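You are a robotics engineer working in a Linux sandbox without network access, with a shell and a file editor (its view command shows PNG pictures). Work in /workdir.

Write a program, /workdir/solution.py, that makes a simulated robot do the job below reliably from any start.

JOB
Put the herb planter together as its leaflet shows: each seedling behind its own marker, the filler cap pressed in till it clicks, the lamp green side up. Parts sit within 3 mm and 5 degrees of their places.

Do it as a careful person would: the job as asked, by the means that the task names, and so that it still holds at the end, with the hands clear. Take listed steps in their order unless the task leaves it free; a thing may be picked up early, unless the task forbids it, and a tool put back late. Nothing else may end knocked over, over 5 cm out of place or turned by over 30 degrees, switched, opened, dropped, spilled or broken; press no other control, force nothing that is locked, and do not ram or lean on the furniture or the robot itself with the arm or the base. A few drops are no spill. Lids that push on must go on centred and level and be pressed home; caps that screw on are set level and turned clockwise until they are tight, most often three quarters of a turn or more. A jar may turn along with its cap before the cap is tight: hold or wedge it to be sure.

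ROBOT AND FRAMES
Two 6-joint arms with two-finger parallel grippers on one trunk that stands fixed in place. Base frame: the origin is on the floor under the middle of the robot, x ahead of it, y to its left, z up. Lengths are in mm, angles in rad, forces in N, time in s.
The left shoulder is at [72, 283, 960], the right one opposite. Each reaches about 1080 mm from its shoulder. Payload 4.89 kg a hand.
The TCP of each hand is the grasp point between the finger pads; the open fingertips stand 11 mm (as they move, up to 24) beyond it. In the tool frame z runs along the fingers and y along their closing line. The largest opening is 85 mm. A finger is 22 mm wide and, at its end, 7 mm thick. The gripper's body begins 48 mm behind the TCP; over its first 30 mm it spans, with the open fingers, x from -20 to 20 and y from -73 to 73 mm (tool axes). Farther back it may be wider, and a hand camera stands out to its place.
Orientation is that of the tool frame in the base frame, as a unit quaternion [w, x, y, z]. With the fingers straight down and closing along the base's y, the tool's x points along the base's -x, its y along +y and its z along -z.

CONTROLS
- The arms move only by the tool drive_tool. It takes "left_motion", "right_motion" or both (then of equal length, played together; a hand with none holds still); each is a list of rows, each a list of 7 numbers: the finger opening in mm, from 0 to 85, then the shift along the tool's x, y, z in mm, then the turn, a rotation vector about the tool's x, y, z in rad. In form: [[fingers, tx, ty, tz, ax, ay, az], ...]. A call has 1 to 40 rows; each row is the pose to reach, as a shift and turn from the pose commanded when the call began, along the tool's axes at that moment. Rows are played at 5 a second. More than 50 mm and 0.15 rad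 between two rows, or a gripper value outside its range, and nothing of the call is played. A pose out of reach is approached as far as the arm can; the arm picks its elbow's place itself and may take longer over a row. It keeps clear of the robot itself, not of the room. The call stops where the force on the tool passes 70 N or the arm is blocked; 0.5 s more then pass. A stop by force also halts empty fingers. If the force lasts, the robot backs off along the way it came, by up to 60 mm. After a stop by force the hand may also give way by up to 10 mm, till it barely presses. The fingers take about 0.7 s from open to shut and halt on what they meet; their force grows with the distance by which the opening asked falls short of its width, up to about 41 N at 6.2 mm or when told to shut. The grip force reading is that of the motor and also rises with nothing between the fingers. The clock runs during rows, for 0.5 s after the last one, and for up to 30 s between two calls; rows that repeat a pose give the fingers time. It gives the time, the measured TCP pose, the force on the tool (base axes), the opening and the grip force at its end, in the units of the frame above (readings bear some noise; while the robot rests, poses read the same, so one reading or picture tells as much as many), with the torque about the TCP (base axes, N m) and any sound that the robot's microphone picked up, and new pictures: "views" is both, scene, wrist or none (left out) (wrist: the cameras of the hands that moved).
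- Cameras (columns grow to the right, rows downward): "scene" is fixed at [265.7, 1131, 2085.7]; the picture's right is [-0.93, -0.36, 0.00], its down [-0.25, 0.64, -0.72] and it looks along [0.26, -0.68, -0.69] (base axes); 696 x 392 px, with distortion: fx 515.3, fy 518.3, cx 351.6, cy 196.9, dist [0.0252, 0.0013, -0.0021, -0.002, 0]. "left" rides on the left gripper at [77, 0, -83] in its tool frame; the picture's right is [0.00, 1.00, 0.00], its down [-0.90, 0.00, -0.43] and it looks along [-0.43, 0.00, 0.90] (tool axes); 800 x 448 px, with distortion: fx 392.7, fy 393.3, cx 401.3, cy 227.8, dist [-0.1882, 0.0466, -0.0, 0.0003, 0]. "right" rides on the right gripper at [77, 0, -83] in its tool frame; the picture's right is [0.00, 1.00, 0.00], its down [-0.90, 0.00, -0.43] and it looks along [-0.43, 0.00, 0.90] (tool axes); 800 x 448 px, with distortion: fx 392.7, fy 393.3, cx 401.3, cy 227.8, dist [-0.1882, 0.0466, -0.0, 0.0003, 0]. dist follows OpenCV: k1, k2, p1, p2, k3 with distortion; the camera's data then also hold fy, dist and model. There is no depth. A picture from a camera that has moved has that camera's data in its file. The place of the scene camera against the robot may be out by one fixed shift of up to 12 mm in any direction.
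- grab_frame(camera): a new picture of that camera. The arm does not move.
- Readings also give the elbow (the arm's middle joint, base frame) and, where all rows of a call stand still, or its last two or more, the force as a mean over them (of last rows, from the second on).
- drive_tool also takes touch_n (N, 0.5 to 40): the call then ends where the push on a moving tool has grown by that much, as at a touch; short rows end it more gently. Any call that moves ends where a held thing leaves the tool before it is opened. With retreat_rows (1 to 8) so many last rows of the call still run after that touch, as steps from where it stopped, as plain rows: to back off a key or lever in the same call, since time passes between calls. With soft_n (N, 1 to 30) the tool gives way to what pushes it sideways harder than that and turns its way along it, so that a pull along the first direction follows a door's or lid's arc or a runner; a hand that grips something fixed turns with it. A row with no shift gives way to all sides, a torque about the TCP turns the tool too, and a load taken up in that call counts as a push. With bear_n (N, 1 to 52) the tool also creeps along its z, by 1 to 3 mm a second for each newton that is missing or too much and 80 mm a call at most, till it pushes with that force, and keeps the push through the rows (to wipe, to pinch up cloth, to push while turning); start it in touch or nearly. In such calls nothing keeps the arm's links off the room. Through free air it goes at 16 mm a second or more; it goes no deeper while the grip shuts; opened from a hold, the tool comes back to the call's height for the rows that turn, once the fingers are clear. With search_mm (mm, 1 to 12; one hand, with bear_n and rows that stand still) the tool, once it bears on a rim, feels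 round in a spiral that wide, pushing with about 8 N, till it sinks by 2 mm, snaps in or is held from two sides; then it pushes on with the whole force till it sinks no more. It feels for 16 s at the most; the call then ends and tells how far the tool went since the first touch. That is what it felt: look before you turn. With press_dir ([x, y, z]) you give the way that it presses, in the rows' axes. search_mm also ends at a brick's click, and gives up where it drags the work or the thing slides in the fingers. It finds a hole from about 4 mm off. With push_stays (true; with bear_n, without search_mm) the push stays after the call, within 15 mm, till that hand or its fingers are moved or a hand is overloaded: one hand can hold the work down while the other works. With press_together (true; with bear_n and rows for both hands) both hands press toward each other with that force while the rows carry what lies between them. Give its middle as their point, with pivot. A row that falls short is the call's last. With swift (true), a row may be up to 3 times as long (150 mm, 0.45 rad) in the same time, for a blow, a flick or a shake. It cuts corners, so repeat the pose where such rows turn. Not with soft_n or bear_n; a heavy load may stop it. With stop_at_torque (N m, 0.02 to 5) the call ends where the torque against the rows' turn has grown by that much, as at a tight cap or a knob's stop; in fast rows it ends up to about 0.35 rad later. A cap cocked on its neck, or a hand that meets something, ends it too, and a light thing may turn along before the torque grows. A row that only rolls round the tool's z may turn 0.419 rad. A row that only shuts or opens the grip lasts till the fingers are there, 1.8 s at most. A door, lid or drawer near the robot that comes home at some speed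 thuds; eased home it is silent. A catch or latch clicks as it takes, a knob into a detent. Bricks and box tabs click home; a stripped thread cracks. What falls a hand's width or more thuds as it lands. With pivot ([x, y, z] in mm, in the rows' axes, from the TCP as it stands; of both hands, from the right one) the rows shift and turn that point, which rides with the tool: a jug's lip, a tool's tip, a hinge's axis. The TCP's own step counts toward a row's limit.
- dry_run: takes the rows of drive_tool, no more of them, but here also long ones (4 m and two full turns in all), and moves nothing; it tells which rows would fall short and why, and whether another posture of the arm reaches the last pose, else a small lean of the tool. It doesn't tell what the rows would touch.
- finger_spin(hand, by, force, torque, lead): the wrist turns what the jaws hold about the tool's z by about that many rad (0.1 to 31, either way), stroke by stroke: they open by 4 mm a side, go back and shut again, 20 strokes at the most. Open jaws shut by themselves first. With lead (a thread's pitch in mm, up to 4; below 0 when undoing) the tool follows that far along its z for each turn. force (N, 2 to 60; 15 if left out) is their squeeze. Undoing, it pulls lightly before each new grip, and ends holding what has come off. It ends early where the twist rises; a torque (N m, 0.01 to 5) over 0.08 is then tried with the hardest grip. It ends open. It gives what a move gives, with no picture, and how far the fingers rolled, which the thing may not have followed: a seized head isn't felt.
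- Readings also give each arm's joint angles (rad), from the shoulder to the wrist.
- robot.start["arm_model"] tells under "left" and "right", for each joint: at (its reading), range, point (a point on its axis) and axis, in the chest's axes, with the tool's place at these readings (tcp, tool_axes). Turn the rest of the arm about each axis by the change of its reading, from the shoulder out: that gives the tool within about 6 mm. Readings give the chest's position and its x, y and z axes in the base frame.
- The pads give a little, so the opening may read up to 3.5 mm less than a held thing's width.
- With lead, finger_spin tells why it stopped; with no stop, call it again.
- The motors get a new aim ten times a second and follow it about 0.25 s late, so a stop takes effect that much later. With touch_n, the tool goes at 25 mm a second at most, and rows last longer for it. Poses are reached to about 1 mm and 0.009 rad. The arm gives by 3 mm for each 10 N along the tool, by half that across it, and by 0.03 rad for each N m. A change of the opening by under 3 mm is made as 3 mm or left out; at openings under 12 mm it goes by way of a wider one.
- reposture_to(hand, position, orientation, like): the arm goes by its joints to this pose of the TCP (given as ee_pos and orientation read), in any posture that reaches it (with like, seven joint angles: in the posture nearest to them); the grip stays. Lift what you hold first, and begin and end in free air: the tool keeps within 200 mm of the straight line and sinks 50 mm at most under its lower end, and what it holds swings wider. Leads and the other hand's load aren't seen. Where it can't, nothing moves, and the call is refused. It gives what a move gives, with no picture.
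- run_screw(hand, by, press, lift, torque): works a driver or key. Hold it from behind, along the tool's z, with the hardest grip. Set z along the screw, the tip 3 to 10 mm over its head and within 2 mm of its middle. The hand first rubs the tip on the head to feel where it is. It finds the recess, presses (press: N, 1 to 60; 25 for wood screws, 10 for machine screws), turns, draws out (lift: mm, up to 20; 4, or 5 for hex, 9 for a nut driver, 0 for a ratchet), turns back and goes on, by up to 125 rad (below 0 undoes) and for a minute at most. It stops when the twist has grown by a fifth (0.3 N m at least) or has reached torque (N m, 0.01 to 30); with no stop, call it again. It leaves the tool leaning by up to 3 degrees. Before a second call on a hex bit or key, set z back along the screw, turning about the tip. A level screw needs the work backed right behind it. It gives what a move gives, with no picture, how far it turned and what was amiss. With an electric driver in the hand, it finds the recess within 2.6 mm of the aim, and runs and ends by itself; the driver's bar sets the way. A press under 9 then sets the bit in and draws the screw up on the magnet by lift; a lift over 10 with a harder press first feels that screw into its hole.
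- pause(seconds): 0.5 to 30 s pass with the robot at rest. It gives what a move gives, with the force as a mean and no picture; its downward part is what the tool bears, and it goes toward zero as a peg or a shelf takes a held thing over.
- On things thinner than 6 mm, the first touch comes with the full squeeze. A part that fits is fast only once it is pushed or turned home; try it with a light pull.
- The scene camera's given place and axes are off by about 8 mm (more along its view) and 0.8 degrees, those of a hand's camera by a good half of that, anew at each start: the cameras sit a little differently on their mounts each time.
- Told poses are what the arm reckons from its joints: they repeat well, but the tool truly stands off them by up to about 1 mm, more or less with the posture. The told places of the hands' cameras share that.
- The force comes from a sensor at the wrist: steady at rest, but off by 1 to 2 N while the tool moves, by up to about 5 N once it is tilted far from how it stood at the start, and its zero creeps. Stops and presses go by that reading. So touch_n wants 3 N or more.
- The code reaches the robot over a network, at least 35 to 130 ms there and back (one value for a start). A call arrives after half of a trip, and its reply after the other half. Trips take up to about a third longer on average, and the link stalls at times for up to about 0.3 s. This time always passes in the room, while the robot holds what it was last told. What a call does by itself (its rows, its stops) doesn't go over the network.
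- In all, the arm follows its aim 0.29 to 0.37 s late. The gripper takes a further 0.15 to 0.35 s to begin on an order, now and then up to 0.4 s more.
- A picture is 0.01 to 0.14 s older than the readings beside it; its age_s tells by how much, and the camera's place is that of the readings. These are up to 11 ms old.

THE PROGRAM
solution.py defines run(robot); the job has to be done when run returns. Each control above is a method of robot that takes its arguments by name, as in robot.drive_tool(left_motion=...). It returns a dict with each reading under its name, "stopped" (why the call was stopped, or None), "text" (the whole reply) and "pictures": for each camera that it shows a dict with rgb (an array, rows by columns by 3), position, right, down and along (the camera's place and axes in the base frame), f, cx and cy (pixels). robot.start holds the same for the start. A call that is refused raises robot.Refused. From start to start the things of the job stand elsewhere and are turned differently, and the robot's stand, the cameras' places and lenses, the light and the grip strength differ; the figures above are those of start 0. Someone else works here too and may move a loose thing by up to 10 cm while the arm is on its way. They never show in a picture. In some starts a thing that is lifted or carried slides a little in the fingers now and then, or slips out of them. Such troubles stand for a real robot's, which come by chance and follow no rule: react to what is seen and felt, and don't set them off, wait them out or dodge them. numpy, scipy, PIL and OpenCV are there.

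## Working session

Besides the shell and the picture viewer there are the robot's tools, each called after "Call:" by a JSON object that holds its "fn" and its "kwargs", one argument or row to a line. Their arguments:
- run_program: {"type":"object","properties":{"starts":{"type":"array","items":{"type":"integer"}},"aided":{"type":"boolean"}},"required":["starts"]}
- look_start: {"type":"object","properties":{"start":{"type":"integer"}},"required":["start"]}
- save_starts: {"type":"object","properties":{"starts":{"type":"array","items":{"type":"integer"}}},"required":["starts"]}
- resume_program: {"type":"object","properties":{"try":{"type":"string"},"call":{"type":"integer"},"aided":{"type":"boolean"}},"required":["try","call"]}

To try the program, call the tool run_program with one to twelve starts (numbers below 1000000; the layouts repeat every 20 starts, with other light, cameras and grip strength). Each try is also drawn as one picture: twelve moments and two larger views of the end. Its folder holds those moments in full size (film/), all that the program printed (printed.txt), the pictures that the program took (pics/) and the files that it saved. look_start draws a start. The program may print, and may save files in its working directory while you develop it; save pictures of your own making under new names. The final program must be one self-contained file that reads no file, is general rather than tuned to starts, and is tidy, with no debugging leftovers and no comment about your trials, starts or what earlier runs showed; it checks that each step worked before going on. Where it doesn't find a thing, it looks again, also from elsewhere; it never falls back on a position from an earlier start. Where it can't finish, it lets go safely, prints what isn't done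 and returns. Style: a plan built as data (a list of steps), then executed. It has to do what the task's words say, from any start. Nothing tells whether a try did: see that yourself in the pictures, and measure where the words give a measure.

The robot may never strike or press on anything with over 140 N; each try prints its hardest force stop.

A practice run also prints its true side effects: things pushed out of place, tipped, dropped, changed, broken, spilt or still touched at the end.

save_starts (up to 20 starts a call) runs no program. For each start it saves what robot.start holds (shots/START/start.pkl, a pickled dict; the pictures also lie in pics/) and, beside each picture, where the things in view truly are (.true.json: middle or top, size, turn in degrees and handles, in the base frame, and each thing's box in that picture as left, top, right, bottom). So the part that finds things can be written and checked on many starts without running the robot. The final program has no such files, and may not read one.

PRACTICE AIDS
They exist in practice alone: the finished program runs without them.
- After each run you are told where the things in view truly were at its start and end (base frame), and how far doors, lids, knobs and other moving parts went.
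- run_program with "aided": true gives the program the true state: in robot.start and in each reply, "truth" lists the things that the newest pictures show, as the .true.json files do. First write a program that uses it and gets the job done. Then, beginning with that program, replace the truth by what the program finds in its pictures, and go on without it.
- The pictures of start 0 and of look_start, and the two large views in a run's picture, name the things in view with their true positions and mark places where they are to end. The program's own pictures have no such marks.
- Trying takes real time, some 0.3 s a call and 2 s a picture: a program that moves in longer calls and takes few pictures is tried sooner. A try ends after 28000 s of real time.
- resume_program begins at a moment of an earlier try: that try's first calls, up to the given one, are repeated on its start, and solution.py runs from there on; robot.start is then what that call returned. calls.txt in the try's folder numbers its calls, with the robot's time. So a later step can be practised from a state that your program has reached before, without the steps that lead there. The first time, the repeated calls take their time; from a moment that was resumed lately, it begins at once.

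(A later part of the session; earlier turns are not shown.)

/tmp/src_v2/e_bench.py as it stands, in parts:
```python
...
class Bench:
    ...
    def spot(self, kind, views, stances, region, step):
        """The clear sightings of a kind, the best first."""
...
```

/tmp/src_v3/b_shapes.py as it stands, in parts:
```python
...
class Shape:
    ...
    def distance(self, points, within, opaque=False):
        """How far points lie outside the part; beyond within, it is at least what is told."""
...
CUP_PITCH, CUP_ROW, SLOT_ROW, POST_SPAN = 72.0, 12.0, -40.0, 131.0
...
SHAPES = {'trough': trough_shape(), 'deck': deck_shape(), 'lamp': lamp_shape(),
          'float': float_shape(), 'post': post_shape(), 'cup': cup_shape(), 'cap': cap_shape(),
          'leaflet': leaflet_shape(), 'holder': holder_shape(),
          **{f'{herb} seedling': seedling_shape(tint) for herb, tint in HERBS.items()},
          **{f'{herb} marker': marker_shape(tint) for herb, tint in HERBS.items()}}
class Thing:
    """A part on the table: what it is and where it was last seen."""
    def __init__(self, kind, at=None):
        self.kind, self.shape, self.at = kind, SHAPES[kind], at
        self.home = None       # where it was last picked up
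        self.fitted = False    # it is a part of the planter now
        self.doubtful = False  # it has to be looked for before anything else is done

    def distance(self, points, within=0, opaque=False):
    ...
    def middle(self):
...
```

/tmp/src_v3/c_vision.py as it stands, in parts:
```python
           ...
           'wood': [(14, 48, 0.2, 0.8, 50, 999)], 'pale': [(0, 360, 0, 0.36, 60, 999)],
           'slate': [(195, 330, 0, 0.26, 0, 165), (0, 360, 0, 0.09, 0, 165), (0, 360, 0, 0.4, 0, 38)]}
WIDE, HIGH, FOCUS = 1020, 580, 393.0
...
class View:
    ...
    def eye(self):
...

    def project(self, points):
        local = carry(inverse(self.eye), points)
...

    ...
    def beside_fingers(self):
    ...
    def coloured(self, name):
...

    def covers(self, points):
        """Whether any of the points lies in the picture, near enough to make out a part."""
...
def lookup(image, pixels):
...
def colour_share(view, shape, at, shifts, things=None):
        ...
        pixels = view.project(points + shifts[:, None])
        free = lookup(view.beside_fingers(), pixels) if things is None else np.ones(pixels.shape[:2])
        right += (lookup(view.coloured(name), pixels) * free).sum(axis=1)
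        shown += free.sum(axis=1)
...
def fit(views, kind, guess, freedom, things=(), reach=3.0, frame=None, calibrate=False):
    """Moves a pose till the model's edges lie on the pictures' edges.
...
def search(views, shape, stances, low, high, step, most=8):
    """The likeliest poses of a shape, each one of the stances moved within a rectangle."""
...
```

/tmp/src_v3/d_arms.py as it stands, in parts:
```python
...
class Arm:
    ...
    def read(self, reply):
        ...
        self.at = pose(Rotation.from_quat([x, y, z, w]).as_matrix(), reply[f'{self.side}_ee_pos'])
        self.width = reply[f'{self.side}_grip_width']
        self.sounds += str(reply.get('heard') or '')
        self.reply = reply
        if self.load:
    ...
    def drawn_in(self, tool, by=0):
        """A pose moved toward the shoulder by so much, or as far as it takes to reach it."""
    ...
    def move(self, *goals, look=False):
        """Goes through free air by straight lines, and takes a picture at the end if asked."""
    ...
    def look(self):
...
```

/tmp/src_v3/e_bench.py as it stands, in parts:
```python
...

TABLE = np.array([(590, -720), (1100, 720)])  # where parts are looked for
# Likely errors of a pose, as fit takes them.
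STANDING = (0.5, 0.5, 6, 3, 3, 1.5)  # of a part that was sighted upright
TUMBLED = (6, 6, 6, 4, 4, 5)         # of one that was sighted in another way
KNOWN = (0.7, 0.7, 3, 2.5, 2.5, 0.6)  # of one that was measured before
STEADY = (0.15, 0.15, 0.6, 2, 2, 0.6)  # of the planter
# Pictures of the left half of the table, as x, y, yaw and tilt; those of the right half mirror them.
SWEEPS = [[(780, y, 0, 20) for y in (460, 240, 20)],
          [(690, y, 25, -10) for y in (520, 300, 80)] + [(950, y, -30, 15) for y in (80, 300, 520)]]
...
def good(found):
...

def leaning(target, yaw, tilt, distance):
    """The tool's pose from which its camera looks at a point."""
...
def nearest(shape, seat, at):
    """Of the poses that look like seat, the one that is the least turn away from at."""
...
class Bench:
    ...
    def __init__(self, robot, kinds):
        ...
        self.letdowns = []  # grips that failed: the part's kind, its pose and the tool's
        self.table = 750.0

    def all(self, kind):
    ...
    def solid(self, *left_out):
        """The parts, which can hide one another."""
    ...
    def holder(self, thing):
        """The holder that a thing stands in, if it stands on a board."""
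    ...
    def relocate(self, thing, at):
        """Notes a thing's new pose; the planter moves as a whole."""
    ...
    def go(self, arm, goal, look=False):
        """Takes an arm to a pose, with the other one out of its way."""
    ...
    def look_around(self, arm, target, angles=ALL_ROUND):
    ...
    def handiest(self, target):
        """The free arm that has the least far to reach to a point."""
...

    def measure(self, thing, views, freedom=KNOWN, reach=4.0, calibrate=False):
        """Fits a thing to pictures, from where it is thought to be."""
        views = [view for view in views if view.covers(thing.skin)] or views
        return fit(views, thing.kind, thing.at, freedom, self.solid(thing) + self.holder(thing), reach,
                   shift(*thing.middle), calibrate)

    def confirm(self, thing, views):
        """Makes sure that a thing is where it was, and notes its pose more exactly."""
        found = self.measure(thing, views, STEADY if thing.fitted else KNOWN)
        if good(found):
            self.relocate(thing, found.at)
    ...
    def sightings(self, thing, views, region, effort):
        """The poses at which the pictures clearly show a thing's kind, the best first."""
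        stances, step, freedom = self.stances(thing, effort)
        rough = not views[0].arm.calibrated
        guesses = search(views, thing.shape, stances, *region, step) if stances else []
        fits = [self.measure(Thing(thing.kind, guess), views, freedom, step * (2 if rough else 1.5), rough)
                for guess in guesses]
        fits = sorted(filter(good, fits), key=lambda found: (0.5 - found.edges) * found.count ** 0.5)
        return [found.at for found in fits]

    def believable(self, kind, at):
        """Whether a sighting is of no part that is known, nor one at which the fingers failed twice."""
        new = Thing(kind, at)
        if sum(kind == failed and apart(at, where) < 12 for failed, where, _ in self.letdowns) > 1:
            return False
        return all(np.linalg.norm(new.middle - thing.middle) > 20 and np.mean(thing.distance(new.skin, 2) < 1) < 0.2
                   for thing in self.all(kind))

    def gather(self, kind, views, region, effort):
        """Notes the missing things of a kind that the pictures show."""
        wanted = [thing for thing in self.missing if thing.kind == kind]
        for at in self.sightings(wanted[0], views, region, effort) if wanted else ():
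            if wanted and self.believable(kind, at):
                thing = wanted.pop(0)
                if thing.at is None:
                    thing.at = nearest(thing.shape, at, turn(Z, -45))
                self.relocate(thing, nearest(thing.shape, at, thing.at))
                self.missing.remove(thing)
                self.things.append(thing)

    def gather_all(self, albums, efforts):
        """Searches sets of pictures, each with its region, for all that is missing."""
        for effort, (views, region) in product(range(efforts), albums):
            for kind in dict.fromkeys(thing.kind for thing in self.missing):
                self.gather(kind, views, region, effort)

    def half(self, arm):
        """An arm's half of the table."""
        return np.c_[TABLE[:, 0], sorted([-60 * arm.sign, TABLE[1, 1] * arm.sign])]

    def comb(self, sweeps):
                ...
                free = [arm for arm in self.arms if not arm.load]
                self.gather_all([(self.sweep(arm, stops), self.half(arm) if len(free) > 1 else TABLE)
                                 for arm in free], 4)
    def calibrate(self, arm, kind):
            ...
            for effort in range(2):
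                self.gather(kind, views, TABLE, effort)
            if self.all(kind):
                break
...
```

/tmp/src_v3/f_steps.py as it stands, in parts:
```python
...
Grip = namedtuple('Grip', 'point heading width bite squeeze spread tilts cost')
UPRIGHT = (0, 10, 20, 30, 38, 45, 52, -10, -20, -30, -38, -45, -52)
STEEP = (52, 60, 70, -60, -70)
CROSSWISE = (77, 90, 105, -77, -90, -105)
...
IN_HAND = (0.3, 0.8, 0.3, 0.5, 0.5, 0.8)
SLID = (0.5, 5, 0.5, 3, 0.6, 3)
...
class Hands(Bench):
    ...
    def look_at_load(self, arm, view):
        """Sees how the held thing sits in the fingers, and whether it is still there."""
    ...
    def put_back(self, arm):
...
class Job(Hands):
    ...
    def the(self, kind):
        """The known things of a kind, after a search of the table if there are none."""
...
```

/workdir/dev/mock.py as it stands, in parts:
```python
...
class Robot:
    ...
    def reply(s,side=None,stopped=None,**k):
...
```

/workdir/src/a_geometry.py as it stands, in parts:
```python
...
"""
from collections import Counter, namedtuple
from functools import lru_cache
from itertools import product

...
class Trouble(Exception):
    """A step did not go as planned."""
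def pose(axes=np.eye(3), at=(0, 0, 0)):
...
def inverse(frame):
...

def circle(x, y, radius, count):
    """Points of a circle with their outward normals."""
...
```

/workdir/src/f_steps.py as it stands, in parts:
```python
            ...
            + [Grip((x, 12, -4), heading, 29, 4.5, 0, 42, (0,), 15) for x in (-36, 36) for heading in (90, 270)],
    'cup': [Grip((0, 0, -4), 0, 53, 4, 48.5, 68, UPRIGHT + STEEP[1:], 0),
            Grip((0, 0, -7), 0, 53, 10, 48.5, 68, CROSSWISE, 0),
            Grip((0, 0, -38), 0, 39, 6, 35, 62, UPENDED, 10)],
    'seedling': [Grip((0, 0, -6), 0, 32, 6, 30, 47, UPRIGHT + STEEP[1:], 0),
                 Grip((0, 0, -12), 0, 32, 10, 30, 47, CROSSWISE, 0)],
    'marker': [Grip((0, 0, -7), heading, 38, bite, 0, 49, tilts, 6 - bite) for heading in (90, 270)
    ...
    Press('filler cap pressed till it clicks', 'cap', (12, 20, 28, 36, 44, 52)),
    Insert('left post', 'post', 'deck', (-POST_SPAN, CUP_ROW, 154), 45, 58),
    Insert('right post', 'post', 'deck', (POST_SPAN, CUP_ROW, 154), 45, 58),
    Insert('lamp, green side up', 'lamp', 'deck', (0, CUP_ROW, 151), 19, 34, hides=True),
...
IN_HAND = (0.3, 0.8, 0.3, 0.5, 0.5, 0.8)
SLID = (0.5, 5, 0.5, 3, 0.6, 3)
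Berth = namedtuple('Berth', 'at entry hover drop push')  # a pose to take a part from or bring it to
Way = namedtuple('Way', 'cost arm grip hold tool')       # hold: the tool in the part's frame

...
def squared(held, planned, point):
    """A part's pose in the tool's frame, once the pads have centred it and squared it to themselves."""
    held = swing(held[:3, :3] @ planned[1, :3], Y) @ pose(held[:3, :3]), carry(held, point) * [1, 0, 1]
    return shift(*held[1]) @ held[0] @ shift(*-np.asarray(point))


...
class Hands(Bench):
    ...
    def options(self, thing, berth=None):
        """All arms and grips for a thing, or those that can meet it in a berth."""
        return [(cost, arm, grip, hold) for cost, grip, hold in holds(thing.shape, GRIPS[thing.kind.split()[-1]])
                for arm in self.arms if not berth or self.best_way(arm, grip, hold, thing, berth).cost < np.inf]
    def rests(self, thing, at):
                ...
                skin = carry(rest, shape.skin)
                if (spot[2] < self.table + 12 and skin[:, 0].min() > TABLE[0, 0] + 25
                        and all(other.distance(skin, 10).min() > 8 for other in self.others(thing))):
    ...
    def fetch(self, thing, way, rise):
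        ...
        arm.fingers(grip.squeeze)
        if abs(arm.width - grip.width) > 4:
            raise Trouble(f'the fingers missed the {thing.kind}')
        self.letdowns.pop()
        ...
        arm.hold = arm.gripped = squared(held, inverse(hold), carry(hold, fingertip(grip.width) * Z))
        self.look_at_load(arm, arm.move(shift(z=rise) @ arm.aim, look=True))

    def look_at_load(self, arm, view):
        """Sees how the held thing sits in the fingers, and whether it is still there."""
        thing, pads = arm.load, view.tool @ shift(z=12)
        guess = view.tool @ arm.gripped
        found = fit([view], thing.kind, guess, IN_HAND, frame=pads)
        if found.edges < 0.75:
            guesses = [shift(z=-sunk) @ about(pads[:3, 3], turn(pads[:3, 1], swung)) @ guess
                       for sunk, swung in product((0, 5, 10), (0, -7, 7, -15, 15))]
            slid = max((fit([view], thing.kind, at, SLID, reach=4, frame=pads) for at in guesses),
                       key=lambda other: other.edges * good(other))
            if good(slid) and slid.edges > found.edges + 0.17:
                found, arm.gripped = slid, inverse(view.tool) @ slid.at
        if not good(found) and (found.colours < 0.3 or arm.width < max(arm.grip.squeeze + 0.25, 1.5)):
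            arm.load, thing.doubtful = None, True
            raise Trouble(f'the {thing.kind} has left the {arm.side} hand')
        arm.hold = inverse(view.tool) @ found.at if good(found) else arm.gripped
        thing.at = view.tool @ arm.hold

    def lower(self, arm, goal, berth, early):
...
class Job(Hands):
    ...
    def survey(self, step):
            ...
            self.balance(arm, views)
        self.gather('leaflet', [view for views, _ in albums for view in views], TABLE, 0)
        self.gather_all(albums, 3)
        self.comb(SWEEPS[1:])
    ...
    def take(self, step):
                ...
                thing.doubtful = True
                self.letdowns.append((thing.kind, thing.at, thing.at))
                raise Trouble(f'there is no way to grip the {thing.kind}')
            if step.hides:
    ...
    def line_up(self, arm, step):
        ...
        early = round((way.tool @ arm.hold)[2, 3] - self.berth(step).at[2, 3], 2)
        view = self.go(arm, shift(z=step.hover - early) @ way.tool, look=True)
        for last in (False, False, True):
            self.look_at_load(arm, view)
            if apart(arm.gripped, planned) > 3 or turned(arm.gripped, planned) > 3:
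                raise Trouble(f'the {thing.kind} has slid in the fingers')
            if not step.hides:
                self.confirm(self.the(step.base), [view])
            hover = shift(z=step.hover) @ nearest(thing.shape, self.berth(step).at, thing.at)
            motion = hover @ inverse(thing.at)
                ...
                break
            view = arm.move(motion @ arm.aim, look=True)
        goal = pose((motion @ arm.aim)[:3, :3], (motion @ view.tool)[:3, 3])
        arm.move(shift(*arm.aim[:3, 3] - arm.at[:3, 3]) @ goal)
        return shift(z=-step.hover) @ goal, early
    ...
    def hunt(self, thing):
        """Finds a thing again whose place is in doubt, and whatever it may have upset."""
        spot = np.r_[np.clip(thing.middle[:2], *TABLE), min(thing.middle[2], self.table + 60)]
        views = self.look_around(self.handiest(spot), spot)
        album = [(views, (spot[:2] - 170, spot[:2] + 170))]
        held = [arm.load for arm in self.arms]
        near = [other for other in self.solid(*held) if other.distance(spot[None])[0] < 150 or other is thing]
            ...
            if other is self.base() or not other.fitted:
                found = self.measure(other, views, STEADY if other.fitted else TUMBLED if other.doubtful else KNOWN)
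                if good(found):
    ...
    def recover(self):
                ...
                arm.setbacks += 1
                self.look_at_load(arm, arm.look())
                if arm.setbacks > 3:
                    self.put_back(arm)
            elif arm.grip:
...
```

```bash
cd /workdir && python - <<'E'
def sub(p, pairs):
    s=open(p).read()
    for a,b in pairs:
        assert s.count(a)==1,(p,s.count(a),a)
        s=s.replace(a,b)
    open(p,'w').write(s)

sub('src/a_geometry.py',[('''from collections import Counter, namedtuple
''','''from collections import Counter, namedtuple
from copy import copy
'''),
('''def circle(x, y''','''def levelled(frame):
    return pose((swing(frame[:3, 2], Z) @ frame)[:3, :3], frame[:3, 3])


def circle(x, y''')])

sub('src/c_vision.py',[
('''           'slate': [''','''           'white': [(0, 360, 0, 0.12, 238, 999)], 'grey': [(0, 360, 0, 0.2, 0, 999)],
           'slate': ['''),
('''    def project(self, points):''','''    def in_tool_frame(self):
        """The same picture, with places told from the tool."""
        view = copy(self)
        view.tool = np.eye(4)
        return view

    def project(self, points):'''),
('''    def covers(self, points):''','''    def telling(self, name):
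        """The pixels that speak for or against a colour; those washed out by glare do not."""
        if ('telling', name) not in self.cache:
            glare = cv2.blur(self.coloured('white').astype(np.float32), (31, 31)) > 0.15
            self.cache['telling', name] = self.coloured(name) | ~(glare & self.coloured('grey'))
        return self.cache['telling', name]

    def covers(self, points):'''),
('''        free = lookup(view.beside_fingers(), pixels) if things is None else np.ones(pixels.shape[:2])
''','''        free = lookup(view.telling(name), pixels) * (lookup(view.beside_fingers(), pixels) if things is None else 1)
'''),
])

sub('src/e_bench.py',[
('''TABLE = np.array([(590, -720), (1100, 720)])  # where parts are looked for
''','''WORKSPACE = np.array([(590, -720), (1100, 720)])
TABLE_SPAN = 505.0  # how far to either side of the trough parts are looked for
'''),
('''KNOWN = (0.7, 0.7, 3, 2.5, 2.5, 0.6)  # of one that was measured before
STEADY = (0.15, 0.15, 0.6, 2, 2, 0.6)  # of the planter
''','''KNOWN = (0.7, 0.7, 3, 2.5, 2.5, 0.6)  # of one that was measured before
LEVEL = (0.05, 0.05, 3, 2.5, 2.5, 0.6)  # of such a one that stands
STEADY = (0.1, 0.1, 0.6, 2, 2, 0.6)  # of the planter
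'''),
('''def leaning(target''','''def weight(found):
    """How strongly pictures speak for a fit."""
    return (found.edges - 0.5) * found.count ** 0.5


def leaning(target'''),
('''        self.table = 750.0
''','''        self.ghosts = []    # sightings that a closer look disproved: the part's kind and its pose
        self.table = 750.0
        self.region = WORKSPACE
'''),
('''    def measure(self, thing, views, freedom=KNOWN, reach=4.0, calibrate=False):
        """Fits a thing to pictures, from where it is thought to be."""
        views = [view for view in views if view.covers(thing.skin)] or views
        return fit(views, thing.kind, thing.at, freedom, self.solid(thing) + self.holder(thing), reach,
                   shift(*thing.middle), calibrate)
''','''    def measure(self, thing, views, freedom=None, reach=4.0, calibrate=False):
        """Fits a thing to pictures, from where it is thought to be."""
        views = [view for view in views if view.covers(thing.skin)] or views
        guess = thing.at
        if not freedom and angle(guess[:3, 2], Z) < 1.5:
            guess, freedom = levelled(guess), STEADY if thing.fitted else LEVEL
        return fit(views, thing.kind, guess, freedom or KNOWN, self.solid(thing) + self.holder(thing), reach,
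                   shift(*thing.middle), calibrate)
'''),
('''        found = self.measure(thing, views, STEADY if thing.fitted else KNOWN)
''','''        found = self.measure(thing, views)
'''),
('''        """The poses at which the pictures clearly show a thing's kind, the best first."""
''','''        """Fits at the poses at which the pictures show a thing's kind."""
'''),
('''        guesses = search(views, thing.shape, stances, *region, step) if stances else []
''','''        guesses = search(views, thing.shape, stances, *np.clip(region, *self.region), step) if stances else []
'''),
('''        fits = sorted(filter(good, fits), key=lambda found: (0.5 - found.edges) * found.count ** 0.5)
        return [found.at for found in fits]
''','''        return list(filter(good, fits))
'''),
('''        """Whether a sighting is of no part that is known, nor one at which the fingers failed twice."""
        new = Thing(kind, at)
        if sum(kind == failed and apart(at, where) < 12 for failed, where, _ in self.letdowns) > 1:
            return False
        return all(np.linalg.norm(new.middle - thing.middle) > 20 and np.mean(thing.distance(new.skin, 2) < 1) < 0.2
                   for thing in self.all(kind))

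    def gather(self, kind, views, region, effort):
        """Notes the missing things of a kind that the pictures show."""
        wanted = [thing for thing in self.missing if thing.kind == kind]
        for at in self.sightings(wanted[0], views, region, effort) if wanted else ():
            if wanted and self.believable(kind, at):
                thing = wanted.pop(0)
                if thing.at is None:
                    thing.at = nearest(thing.shape, at, turn(Z, -45))
                self.relocate(thing, nearest(thing.shape, at, thing.at))
                self.missing.remove(thing)
                self.things.append(thing)

    def gather_all(self, albums, efforts):
        """Searches sets of pictures, each with its region, for all that is missing."""
        for effort, (views, region) in product(range(efforts), albums):
            for kind in dict.fromkeys(thing.kind for thing in self.missing):
                self.gather(kind, views, region, effort)

    def half(self, arm):
        """An arm's half of the table."""
        return np.c_[TABLE[:, 0], sorted([-60 * arm.sign, TABLE[1, 1] * arm.sign])]
''','''        """Whether a sighting is neither of a part that is known nor one that was disproved."""
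        new = Thing(kind, at)
        if any(kind == ghost and apart(at, where) < 12 and turned(at, nearest(new.shape, where, at)) < 20
               for ghost, where in self.ghosts):
            return False
        return all(np.linalg.norm(new.middle - thing.middle) > 20 and np.mean(thing.distance(new.skin, 2) < 1) < 0.2
                   for thing in self.things if thing.family == new.family)

    def gather(self, kind, albums, effort):
        """Notes the missing things of a kind that sets of pictures show, each within its region.
        A weak sighting is looked at from nearby first."""
        wanted = [thing for thing in self.missing if thing.kind == kind]
        fits = [found for album in albums if wanted for found in self.sightings(wanted[0], *album, effort)]
        for found in sorted(fits, key=weight, reverse=True):
            if not wanted or not self.believable(kind, found.at):
                continue
            if weight(found) < 1.7 and kind != 'leaflet' and all(arm.calibrated for arm in self.arms):
                seen = Thing(kind, found.at)
                found = self.measure(seen, self.look_around(self.handiest(seen.middle), seen.middle), TUMBLED)
                if not good(found) or weight(found) < 0.8:
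                    self.ghosts.append((kind, seen.at))
                    continue
            thing = wanted.pop(0)
            if thing.at is None:
                thing.at = nearest(thing.shape, found.at, turn(Z, -45))
            self.relocate(thing, nearest(thing.shape, found.at, thing.at))
            self.missing.remove(thing)
            self.things.append(thing)

    def gather_all(self, albums, efforts):
        for effort in range(efforts):
            for kind in dict.fromkeys(thing.kind for thing in self.missing):
                self.gather(kind, albums, effort)

    def half(self, arm):
        """An arm's half of the table."""
        return np.c_[WORKSPACE[:, 0], sorted([-60 * arm.sign, WORKSPACE[1, 1] * arm.sign])]
'''),
('''self.half(arm) if len(free) > 1 else TABLE)''','''self.half(arm) if len(free) > 1 else WORKSPACE)'''),
('''                self.gather(kind, views, TABLE, effort)
''','''                self.gather(kind, [(views, WORKSPACE)], effort)
'''),
])
sub('src/b_shapes.py',[('''        self.kind, self.shape, self.at = kind, SHAPES[kind], at
''','''        self.kind, self.shape, self.at = kind, SHAPES[kind], at
        self.family = kind.split()[-1]
''')])
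sub('src/f_steps.py',[
("""    'cup': [Grip((0, 0, -4), 0, 53, 4, 48.5, 68, UPRIGHT + STEEP[1:], 0),
            Grip((0, 0, -7), 0, 53, 10, 48.5, 68, CROSSWISE, 0),""","""    'cup': [Grip((0, 0, -4), 0, 56, 4, 48.5, 68, UPRIGHT + STEEP[1:], 0),
            Grip((0, 0, -7), 0, 56, 10, 48.5, 68, CROSSWISE, 0),"""),
("""[Grip((0, 0, -6), 0, 32, 6, 30, 47, UPRIGHT + STEEP[1:], 0),
                 Grip((0, 0, -12), 0, 32, 10, 30, 47, CROSSWISE, 0)]""","""[Grip((0, 0, -6), 0, 35, 6, 30, 47, UPRIGHT + STEEP[1:], 0),
                 Grip((0, 0, -12), 0, 35, 10, 30, 47, CROSSWISE, 0)]"""),
("(-POST_SPAN, CUP_ROW, 154), 45, 58)","(-POST_SPAN, CUP_ROW, 154), 45, 67)"),
("(POST_SPAN, CUP_ROW, 154), 45, 58)","(POST_SPAN, CUP_ROW, 154), 45, 67)"),
("GRIPS[thing.kind.split()[-1]]","GRIPS[thing.family]"),
("skin[:, 0].min() > TABLE[0, 0] + 25","skin[:, 0].min() > WORKSPACE[0, 0] + 25"),
('''    held = swing(held[:3, :3] @ planned[1, :3], Y) @ pose(held[:3, :3]), carry(held, point) * [1, 0, 1]
    return shift(*held[1]) @ held[0] @ shift(*-np.asarray(point))
''','''    axes = swing(held[:3, :3] @ planned[1, :3], Y) @ pose(held[:3, :3])
    return shift(*carry(held, point) * [1, 0, 1]) @ axes @ shift(*-point)
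'''),
('''        if abs(arm.width - grip.width) > 4:
''','''        if not (grip.squeeze or grip.width) - 4 < arm.width < grip.width + 3:
'''),
('''        self.look_at_load(arm, arm.move(shift(z=rise) @ arm.aim, look=True))
''','''        self.look_at_load(arm, [arm.move(shift(z=rise) @ arm.aim, look=True)])
'''),
('''    def look_at_load(self, arm, view):
        """Sees how the held thing sits in the fingers, and whether it is still there."""
        thing, pads = arm.load, view.tool @ shift(z=12)
        guess = view.tool @ arm.gripped
        found = fit([view], thing.kind, guess, IN_HAND, frame=pads)
        if found.edges < 0.75:
            guesses = [shift(z=-sunk) @ about(pads[:3, 3], turn(pads[:3, 1], swung)) @ guess
                       for sunk, swung in product((0, 5, 10), (0, -7, 7, -15, 15))]
            slid = max((fit([view], thing.kind, at, SLID, reach=4, frame=pads) for at in guesses),
                       key=lambda other: other.edges * good(other))
            if good(slid) and slid.edges > found.edges + 0.17:
                found, arm.gripped = slid, inverse(view.tool) @ slid.at
        if not good(found) and (found.colours < 0.3 or arm.width < max(arm.grip.squeeze + 0.25, 1.5)):
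            arm.load, thing.doubtful = None, True
            raise Trouble(f'the {thing.kind} has left the {arm.side} hand')
        arm.hold = inverse(view.tool) @ found.at if good(found) else arm.gripped
        thing.at = view.tool @ arm.hold
''','''    def look_at_load(self, arm, views):
        """Sees how the held thing sits in the fingers, and whether it is still there."""
        thing, grip, tool = arm.load, arm.grip, views[-1].tool
        views, pads = [view.in_tool_frame() for view in views], shift(z=12)
        squash = pose(np.diag([1, np.clip(arm.span / grip.width, 0.8, 1) if grip.squeeze else 1, 1]))

        def seen(guess, freedom, reach):
            found = fit(views, thing.kind, squash @ guess, freedom, reach=reach, frame=pads)
            return found._replace(at=found.at @ inverse(squash @ guess) @ guess)

        found = seen(arm.gripped, IN_HAND, 3)
        if found.edges < 0.85:
            guesses = [shift(*-sunk * tool[2, :3]) @ about(pads[:3, 3], turn(Y, swung)) @ arm.gripped
                       for sunk, swung in product((0, 5, 10, -5), (0, -4, 4, -9, 9, -15, 15))]
            slid = max((seen(at, SLID, 4) for at in guesses), key=lambda other: other.edges * good(other))
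            if good(slid) and slid.edges > found.edges + 0.13:
                found, arm.gripped = slid, slid.at
        if not good(found) and (found.colours < 0.3 or arm.width < max(grip.squeeze - 0.2, 1.5)):
            arm.load, thing.doubtful = None, True
            raise Trouble(f'the {thing.kind} has left the {arm.side} hand')
        arm.hold = found.at if good(found) else arm.gripped
        thing.at = tool @ arm.hold
'''),
('''        self.gather('leaflet', [view for views, _ in albums for view in views], TABLE, 0)
''','''        middle = self.the('trough').at[1, 3]
        self.region = np.c_[WORKSPACE[:, 0], [middle - TABLE_SPAN, middle + TABLE_SPAN]]
        self.gather('leaflet', [([view for views, _ in albums for view in views], WORKSPACE)], 0)
'''),
('''        view = self.go(arm, shift(z=step.hover - early) @ way.tool, look=True)
        for last in (False, False, True):
            self.look_at_load(arm, view)
''','''        above = shift(z=step.hover - early) @ way.tool
        views = [self.go(arm, arm.drawn_in(shift(z=14) @ above), look=True), arm.move(above, look=True)]
        for last in (False, False, True):
            self.look_at_load(arm, views)
'''),
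('''                self.confirm(self.the(step.base), [view])
''','''                self.confirm(self.the(step.base), views)
'''),
('''            view = arm.move(motion @ arm.aim, look=True)
        goal = pose((motion @ arm.aim)[:3, :3], (motion @ view.tool)[:3, 3])
''','''            views[1] = arm.move(motion @ arm.aim, look=True)
        aside = unit(np.cross(arm.aim[:3, 1], Z)) * SIDESTEPS[arm.setbacks] * bool(step.push)
        goal = pose((motion @ arm.aim)[:3, :3], (motion @ views[1].tool)[:3, 3] + aside)
'''),
('''SLID = (0.5, 5, 0.5, 3, 0.6, 3)
''','''SLID = (0.5, 5, 0.5, 3, 0.6, 3)
SIDESTEPS = (0, 0, 3, -3, 6, -6)  # along the camera's sight, for one try at a seat after another
'''),
("np.clip(thing.middle[:2], *TABLE)","np.clip(thing.middle[:2], *self.region)"),
('''        album = [(views, (spot[:2] - 170, spot[:2] + 170))]
''','''        album = [(views, spot[:2] + [[-170], [170]])]
'''),
('''found = self.measure(other, views, STEADY if other.fitted else TUMBLED if other.doubtful else KNOWN)''',
 '''found = self.measure(other, views, TUMBLED if other.doubtful and not other.fitted else None)'''),
('''                self.look_at_load(arm, arm.look())
                if arm.setbacks > 3:
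''','''                self.look_at_load(arm, [arm.look()])
                if arm.setbacks >= len(SIDESTEPS):
'''),
('''                    self.look_at_load(arm, arm.look())
                    self.put_back(arm)
''','''                    self.look_at_load(arm, [arm.look()])
                    self.put_back(arm)
'''),
('''                self.letdowns.append((thing.kind, thing.at, thing.at))
''','''                self.letdowns.append((thing.kind, thing.at, thing.at))
'''),
])
sub('src/d_arms.py',[('''        self.width = reply[f'{self.side}_grip_width']
''','''        self.width = reply[f'{self.side}_grip_width']
        self.span = self.width + 0.1 * reply[f'{self.side}_finger_force']  # between the pads, which give
''')])
E
grep -n "TABLE\b" src/*.py; cat dev/mock.py
```

```text
"""mock.py LAYOUT [seed] [slip=kind] [move=kind] [lean=deg] [yaw=deg]: kinematic stand-in for the robot"""
import sys, glob, json, os
MOCK=True
layout=int(sys.argv[1]); opts=dict(a.split('=') for a in sys.argv[2:])
TRACE='/tmp/mock_'+'_'.join(sys.argv[1:]).replace(' ','')+'.txt'
exec(compile(''.join(open(f).read() for f in sorted(glob.glob('/workdir/src/*.py'))),'src','exec'),globals())
cv2.setNumThreads(1)
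rng=np.random.default_rng(int(opts.get('seed',0)))
NAMES={'planter trough':'trough','water-level float':'float','planter deck':'deck','net cup':'cup','lamp post':'post','grow lamp':'lamp','filler cap':'cap'}
T={}
for f in sorted(glob.glob(f'/workdir/shots/{layout}/pics/*.true.json')):
    for t in json.load(open(f))['things']: T[(t['name'],tuple(t['centre']))]=t
world=[]
for t in T.values():
    k=NAMES.get(t['name'],t['name'])
    if k not in SHAPES: continue
    if t['tilt']>20: at=shift(*t['centre'][:2],750)@SHAPES[k].resting(turn(X,77),float(opts.get('yaw',90)))
    else: at=shift(*t['centre'][:2],t['foot_top_z'][0]+SHAPES[k].height)@turn(Z,t['yaw'])
    world.append(Thing(k,at))
trough=[t for t in world if t.kind=='trough'][0]
world.append(Thing('leaflet',shift(1030,trough.at[1,3],750)@turn(Z,-90)))
def seats(kind):
    return [trough.at@shift(z=10*(s.base=='deck'))@shift(*s.seat) for s in PLAN if isinstance(s,Insert) and s.kind==kind]
def support(t):
    """height by which it is over what carries it"""
    for s in seats(t.kind):
        if np.hypot(*(t.at-s)[:2,3])<4 and t.at[2,2]>0.98: return t.at[2,3]-s[2,3]
    if t.home is not None and np.hypot(*(t.at-t.home)[:2,3])<4 and angle(t.at[:3,2],t.home[:3,2])<5: return t.at[2,3]-t.home[2,3]
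    return t.skin[:,2].min()-750
for t in world: t.home=t.at
def scatter(t,centre,radius,lean):
    for _ in range(500):
        xy=centre[:2]+rng.uniform(-radius,radius,2)
        at=shift(*xy,750)@t.shape.resting(turn(X,lean),rng.uniform(0,360) if t.shape.skin[:,0].max()<100 else np.degrees(np.arctan2(t.at[1,0],t.at[0,0]))+rng.uniform(-10,10))
        skin=carry(at,t.shape.skin)
        if skin[:,0].min()>610 and all(o.distance(skin,10).min()>3 for o in world if o is not t): t.at=t.home=at; print('MOCK put',t.kind,at[:3,3],at[:3,2]); return
        radius+=0.2
def fit(views,kind,guess,freedom,things=(),reach=3.0,frame=None,calibrate=False):
    shape=SHAPES[kind]; count=0
    for v in views:
        e=placed_edges(v,shape,guess); count+=e[3]@v.shows(e[0],[Thing(kind,guess),*things])
    g=Thing(kind,guess)
    for t in world:
        if t.kind==kind and np.linalg.norm(t.middle-g.middle)<2*reach+2:
            at=nearest(shape,t.at,guess)
            if turned(at,guess)<16: return Fit(shift(*rng.normal(0,0.15,3))@at,0.9*count/(count+3),0.9,count,np.eye(4))
    return Fit(guess,0.2,0.1 if shape.patches else 0.7,count,np.eye(4))
def search(views,shape,stances,low,high,step,most=8):
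    out=[]
    for t in world:
        if t.shape is shape and (t.middle[:2]>low).all() and (t.middle[:2]<high).all() and any(v.covers(t.skin) for v in views):
            for s in stances:
                m=Thing(t.kind,s).middle
                if abs(m[2]-t.middle[2])<7 and turned(nearest(shape,t.at,s),s)<11: out.append(shift(*(t.middle-m)[:2])@s); break
    return out
class Robot:
    class Refused(Exception): pass
    def __init__(s):
        s.at={'left':shift(684,340,1060)@DOWN,'right':shift(531,-178,1096)@DOWN}; s.w={'left':85.,'right':85.}; s.held={'left':None,'right':None}; s.t=0; s.hits=set(); s.lifted=0
        s.start=s.reply()
    def reply(s,side=None,stopped=None,**k):
        o=dict(stopped=stopped,time_s=s.t,pictures={},**k)
        for a,at in s.at.items():
            x,y,z,w=Rotation.from_matrix(at[:3,:3]).as_quat()
            o.update({a+'_orientation':[w,x,y,z],a+'_ee_pos':at[:3,3].round(1),a+'_grip_width':s.w[a],a+'_contact_force':0,a+'_finger_force':0})
        if side:
            e=s.at[side]@LENS
            o['pictures'][side]=dict(rgb=np.full((448,800,3),128,np.uint8),f=392.7,fy=393.3,cx=401.3,cy=227.8,dist=[-0.1882,0.0466,0,0,0],right=e[:3,0],down=e[:3,1],along=e[:3,2])
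        return o
    def grab_frame(s,camera): return s.reply(camera)
    def drive_tool(s,views='none',touch_n=None,bear_n=None,search_mm=None,press_dir=None,**m):
        (key,rows),=m.items(); side=key.split('_')[0]; base=s.at[side]; stopped=None; extra={}
        arm=[a for a in _state['bench'].arms if a.side==side][0]
        assert 1<=len(rows)<=40
        poses=[base]+[base@shift(*r[1:4])@twist(r[4:]) for r in rows]
        for a,b in zip(poses,poses[1:]):
            if apart(a,b)>50 or np.radians(turned(a,b))>0.15: raise s.Refused('row too long %.1f %.1f'%(apart(a,b),turned(a,b)))
        ask=rows[0][0]
        if s.held[side] and ask>s.w[side]+1:
            t=s.held[side][0]; s.held[side]=None; h=support(t); t.at=shift(z=-h)@t.at; t.home=t.at
            if h>13: print('MOCK let fall',t.kind,h)
        if not s.held[side]:
            w=ask
            if ask<s.w[side]-3 and arm.grip:
                for t in world:
                    pts=box_points((-11,0,fingertip(ask)-30),(11,0,fingertip(ask)),1.5); ys=np.arange(0,s.w[side]/2,0.25)
                    if t.distance(carry(base,pts),50).min()>45: continue
                    if t.kind=='deck' and arm.grip.width in (51,29): s.held[side]=(t,inverse(base)@t.at); w=arm.grip.width; s.lifted=0; break
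                    out=[[y for y in ys if t.distance(carry(base,pts+sg*y*Y),3,opaque=True).min()<0.1] for sg in (-1,1)]
                    if all(out) and out[0][-1]+out[1][-1]>ask:
                        w_=out[0][-1]+out[1][-1]; t.at=shift(*base[:3,1]*(out[1][-1]-out[0][-1])/-2)@t.at
                        s.held[side]=(t,inverse(base)@t.at); w=ask+0.6 if 'seedling' in t.kind else min(w_,max(ask+2.3,w_-5)) if t.kind=='cup' else w_; s.lifted=0; break
            s.w[side]=w
        for p in poses[1:]:
            s.t+=0.2; was=s.at[side]; s.at[side]=p
            if arm.posture(p).slack<-1: print('MOCK out of reach',side,p[:3,3],arm.posture(p).slack)
            if s.held[side]:
                t,h=s.held[side]; t.at=p@h; s.lifted+=apart(was,p)
                if support(t)<-0.2 and touch_n:
                    s.at[side]=shift(z=-support(t))@p; t.at=s.at[side]@h; stopped='changed as was asked'; break
                if opts.get('slip') and opts['slip'] in t.kind and s.lifted>float(opts.get('after',90)):
                    opts.pop('slip'); s.held[side]=None; s.w[side]=ask
                    scatter(t,t.middle,40,float(opts.get('lean',(t.shape.lies or [0])[0]))); stopped='stopped: the held thing left the tool'; break
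            elif opts.get('move') and 'STATE' in open(TRACE).read() and (tgt:=_state.get('target')) and opts['move'] in tgt.kind:
                t=min((t for t in world if t.kind==opts.get('what',tgt.kind)),key=lambda t:apart(t.at,tgt.at)); opts.pop('move'); scatter(t,t.middle,70,0 if 0 in t.shape.stands or not t.shape.lies else t.shape.lies[0])
            hand=carry(p,np.vstack(hand_points(round(s.w[side]))))
            cap=[t for t in world if t.kind=='cap'][0]
            if touch_n and s.w[side]==0 and cap.distance(hand).min()<0: stopped='changed as was asked'; break
            load=s.held[side][0] if s.held[side] else None
            for t in world:
                if t is load or t.kind=='cap' and s.w[side]==0: continue
                d=min(t.distance(hand).min(),t.distance(arm.posture(p).bones,70).min()-55)
                if load and not any(np.hypot(*(load.at-q)[:2,3])<4 for q in seats(load.kind)+[load.home]): d=min(d,t.distance(load.skin).min())
                if d<-0.5 and (t.kind,load and load.kind) not in s.hits and not (t.kind=='deck' and arm.grip and arm.grip.width in (51,29)) and not (arm.grip and t.distance(carry(p,[[0,0,15]]))[0]<12):
                    s.hits.add((t.kind,load and load.kind)); print('MOCK hit',side,t.kind,load and load.kind,'%.1f'%d,p[:3,3])
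        if bear_n and s.w[side]==0 and bear_n>25: extra['heard']='snap'
        s.t+=0.5
        return s.reply(side if views!='none' else None,stopped,**extra)
exec(compile(open('/workdir/dev/hooks.py').read(),'hooks','exec'),globals())
_wrap(Hands,'fetch',lambda self,thing,*a:_state.update(target=thing))
r=Robot(); run(r)
bad=[t.kind for t in world if seats(t.kind) and not any(sits(t.shape,t.at,s) for s in seats(t.kind))]
builtins.print('==',sys.argv[1:],'BAD' if bad else 'ok',bad,'robot %.0f s cpu %.0f s calls %d views %d'%(r.t,time.process_time()-_t0,_state['calls'],len(_views)))
```

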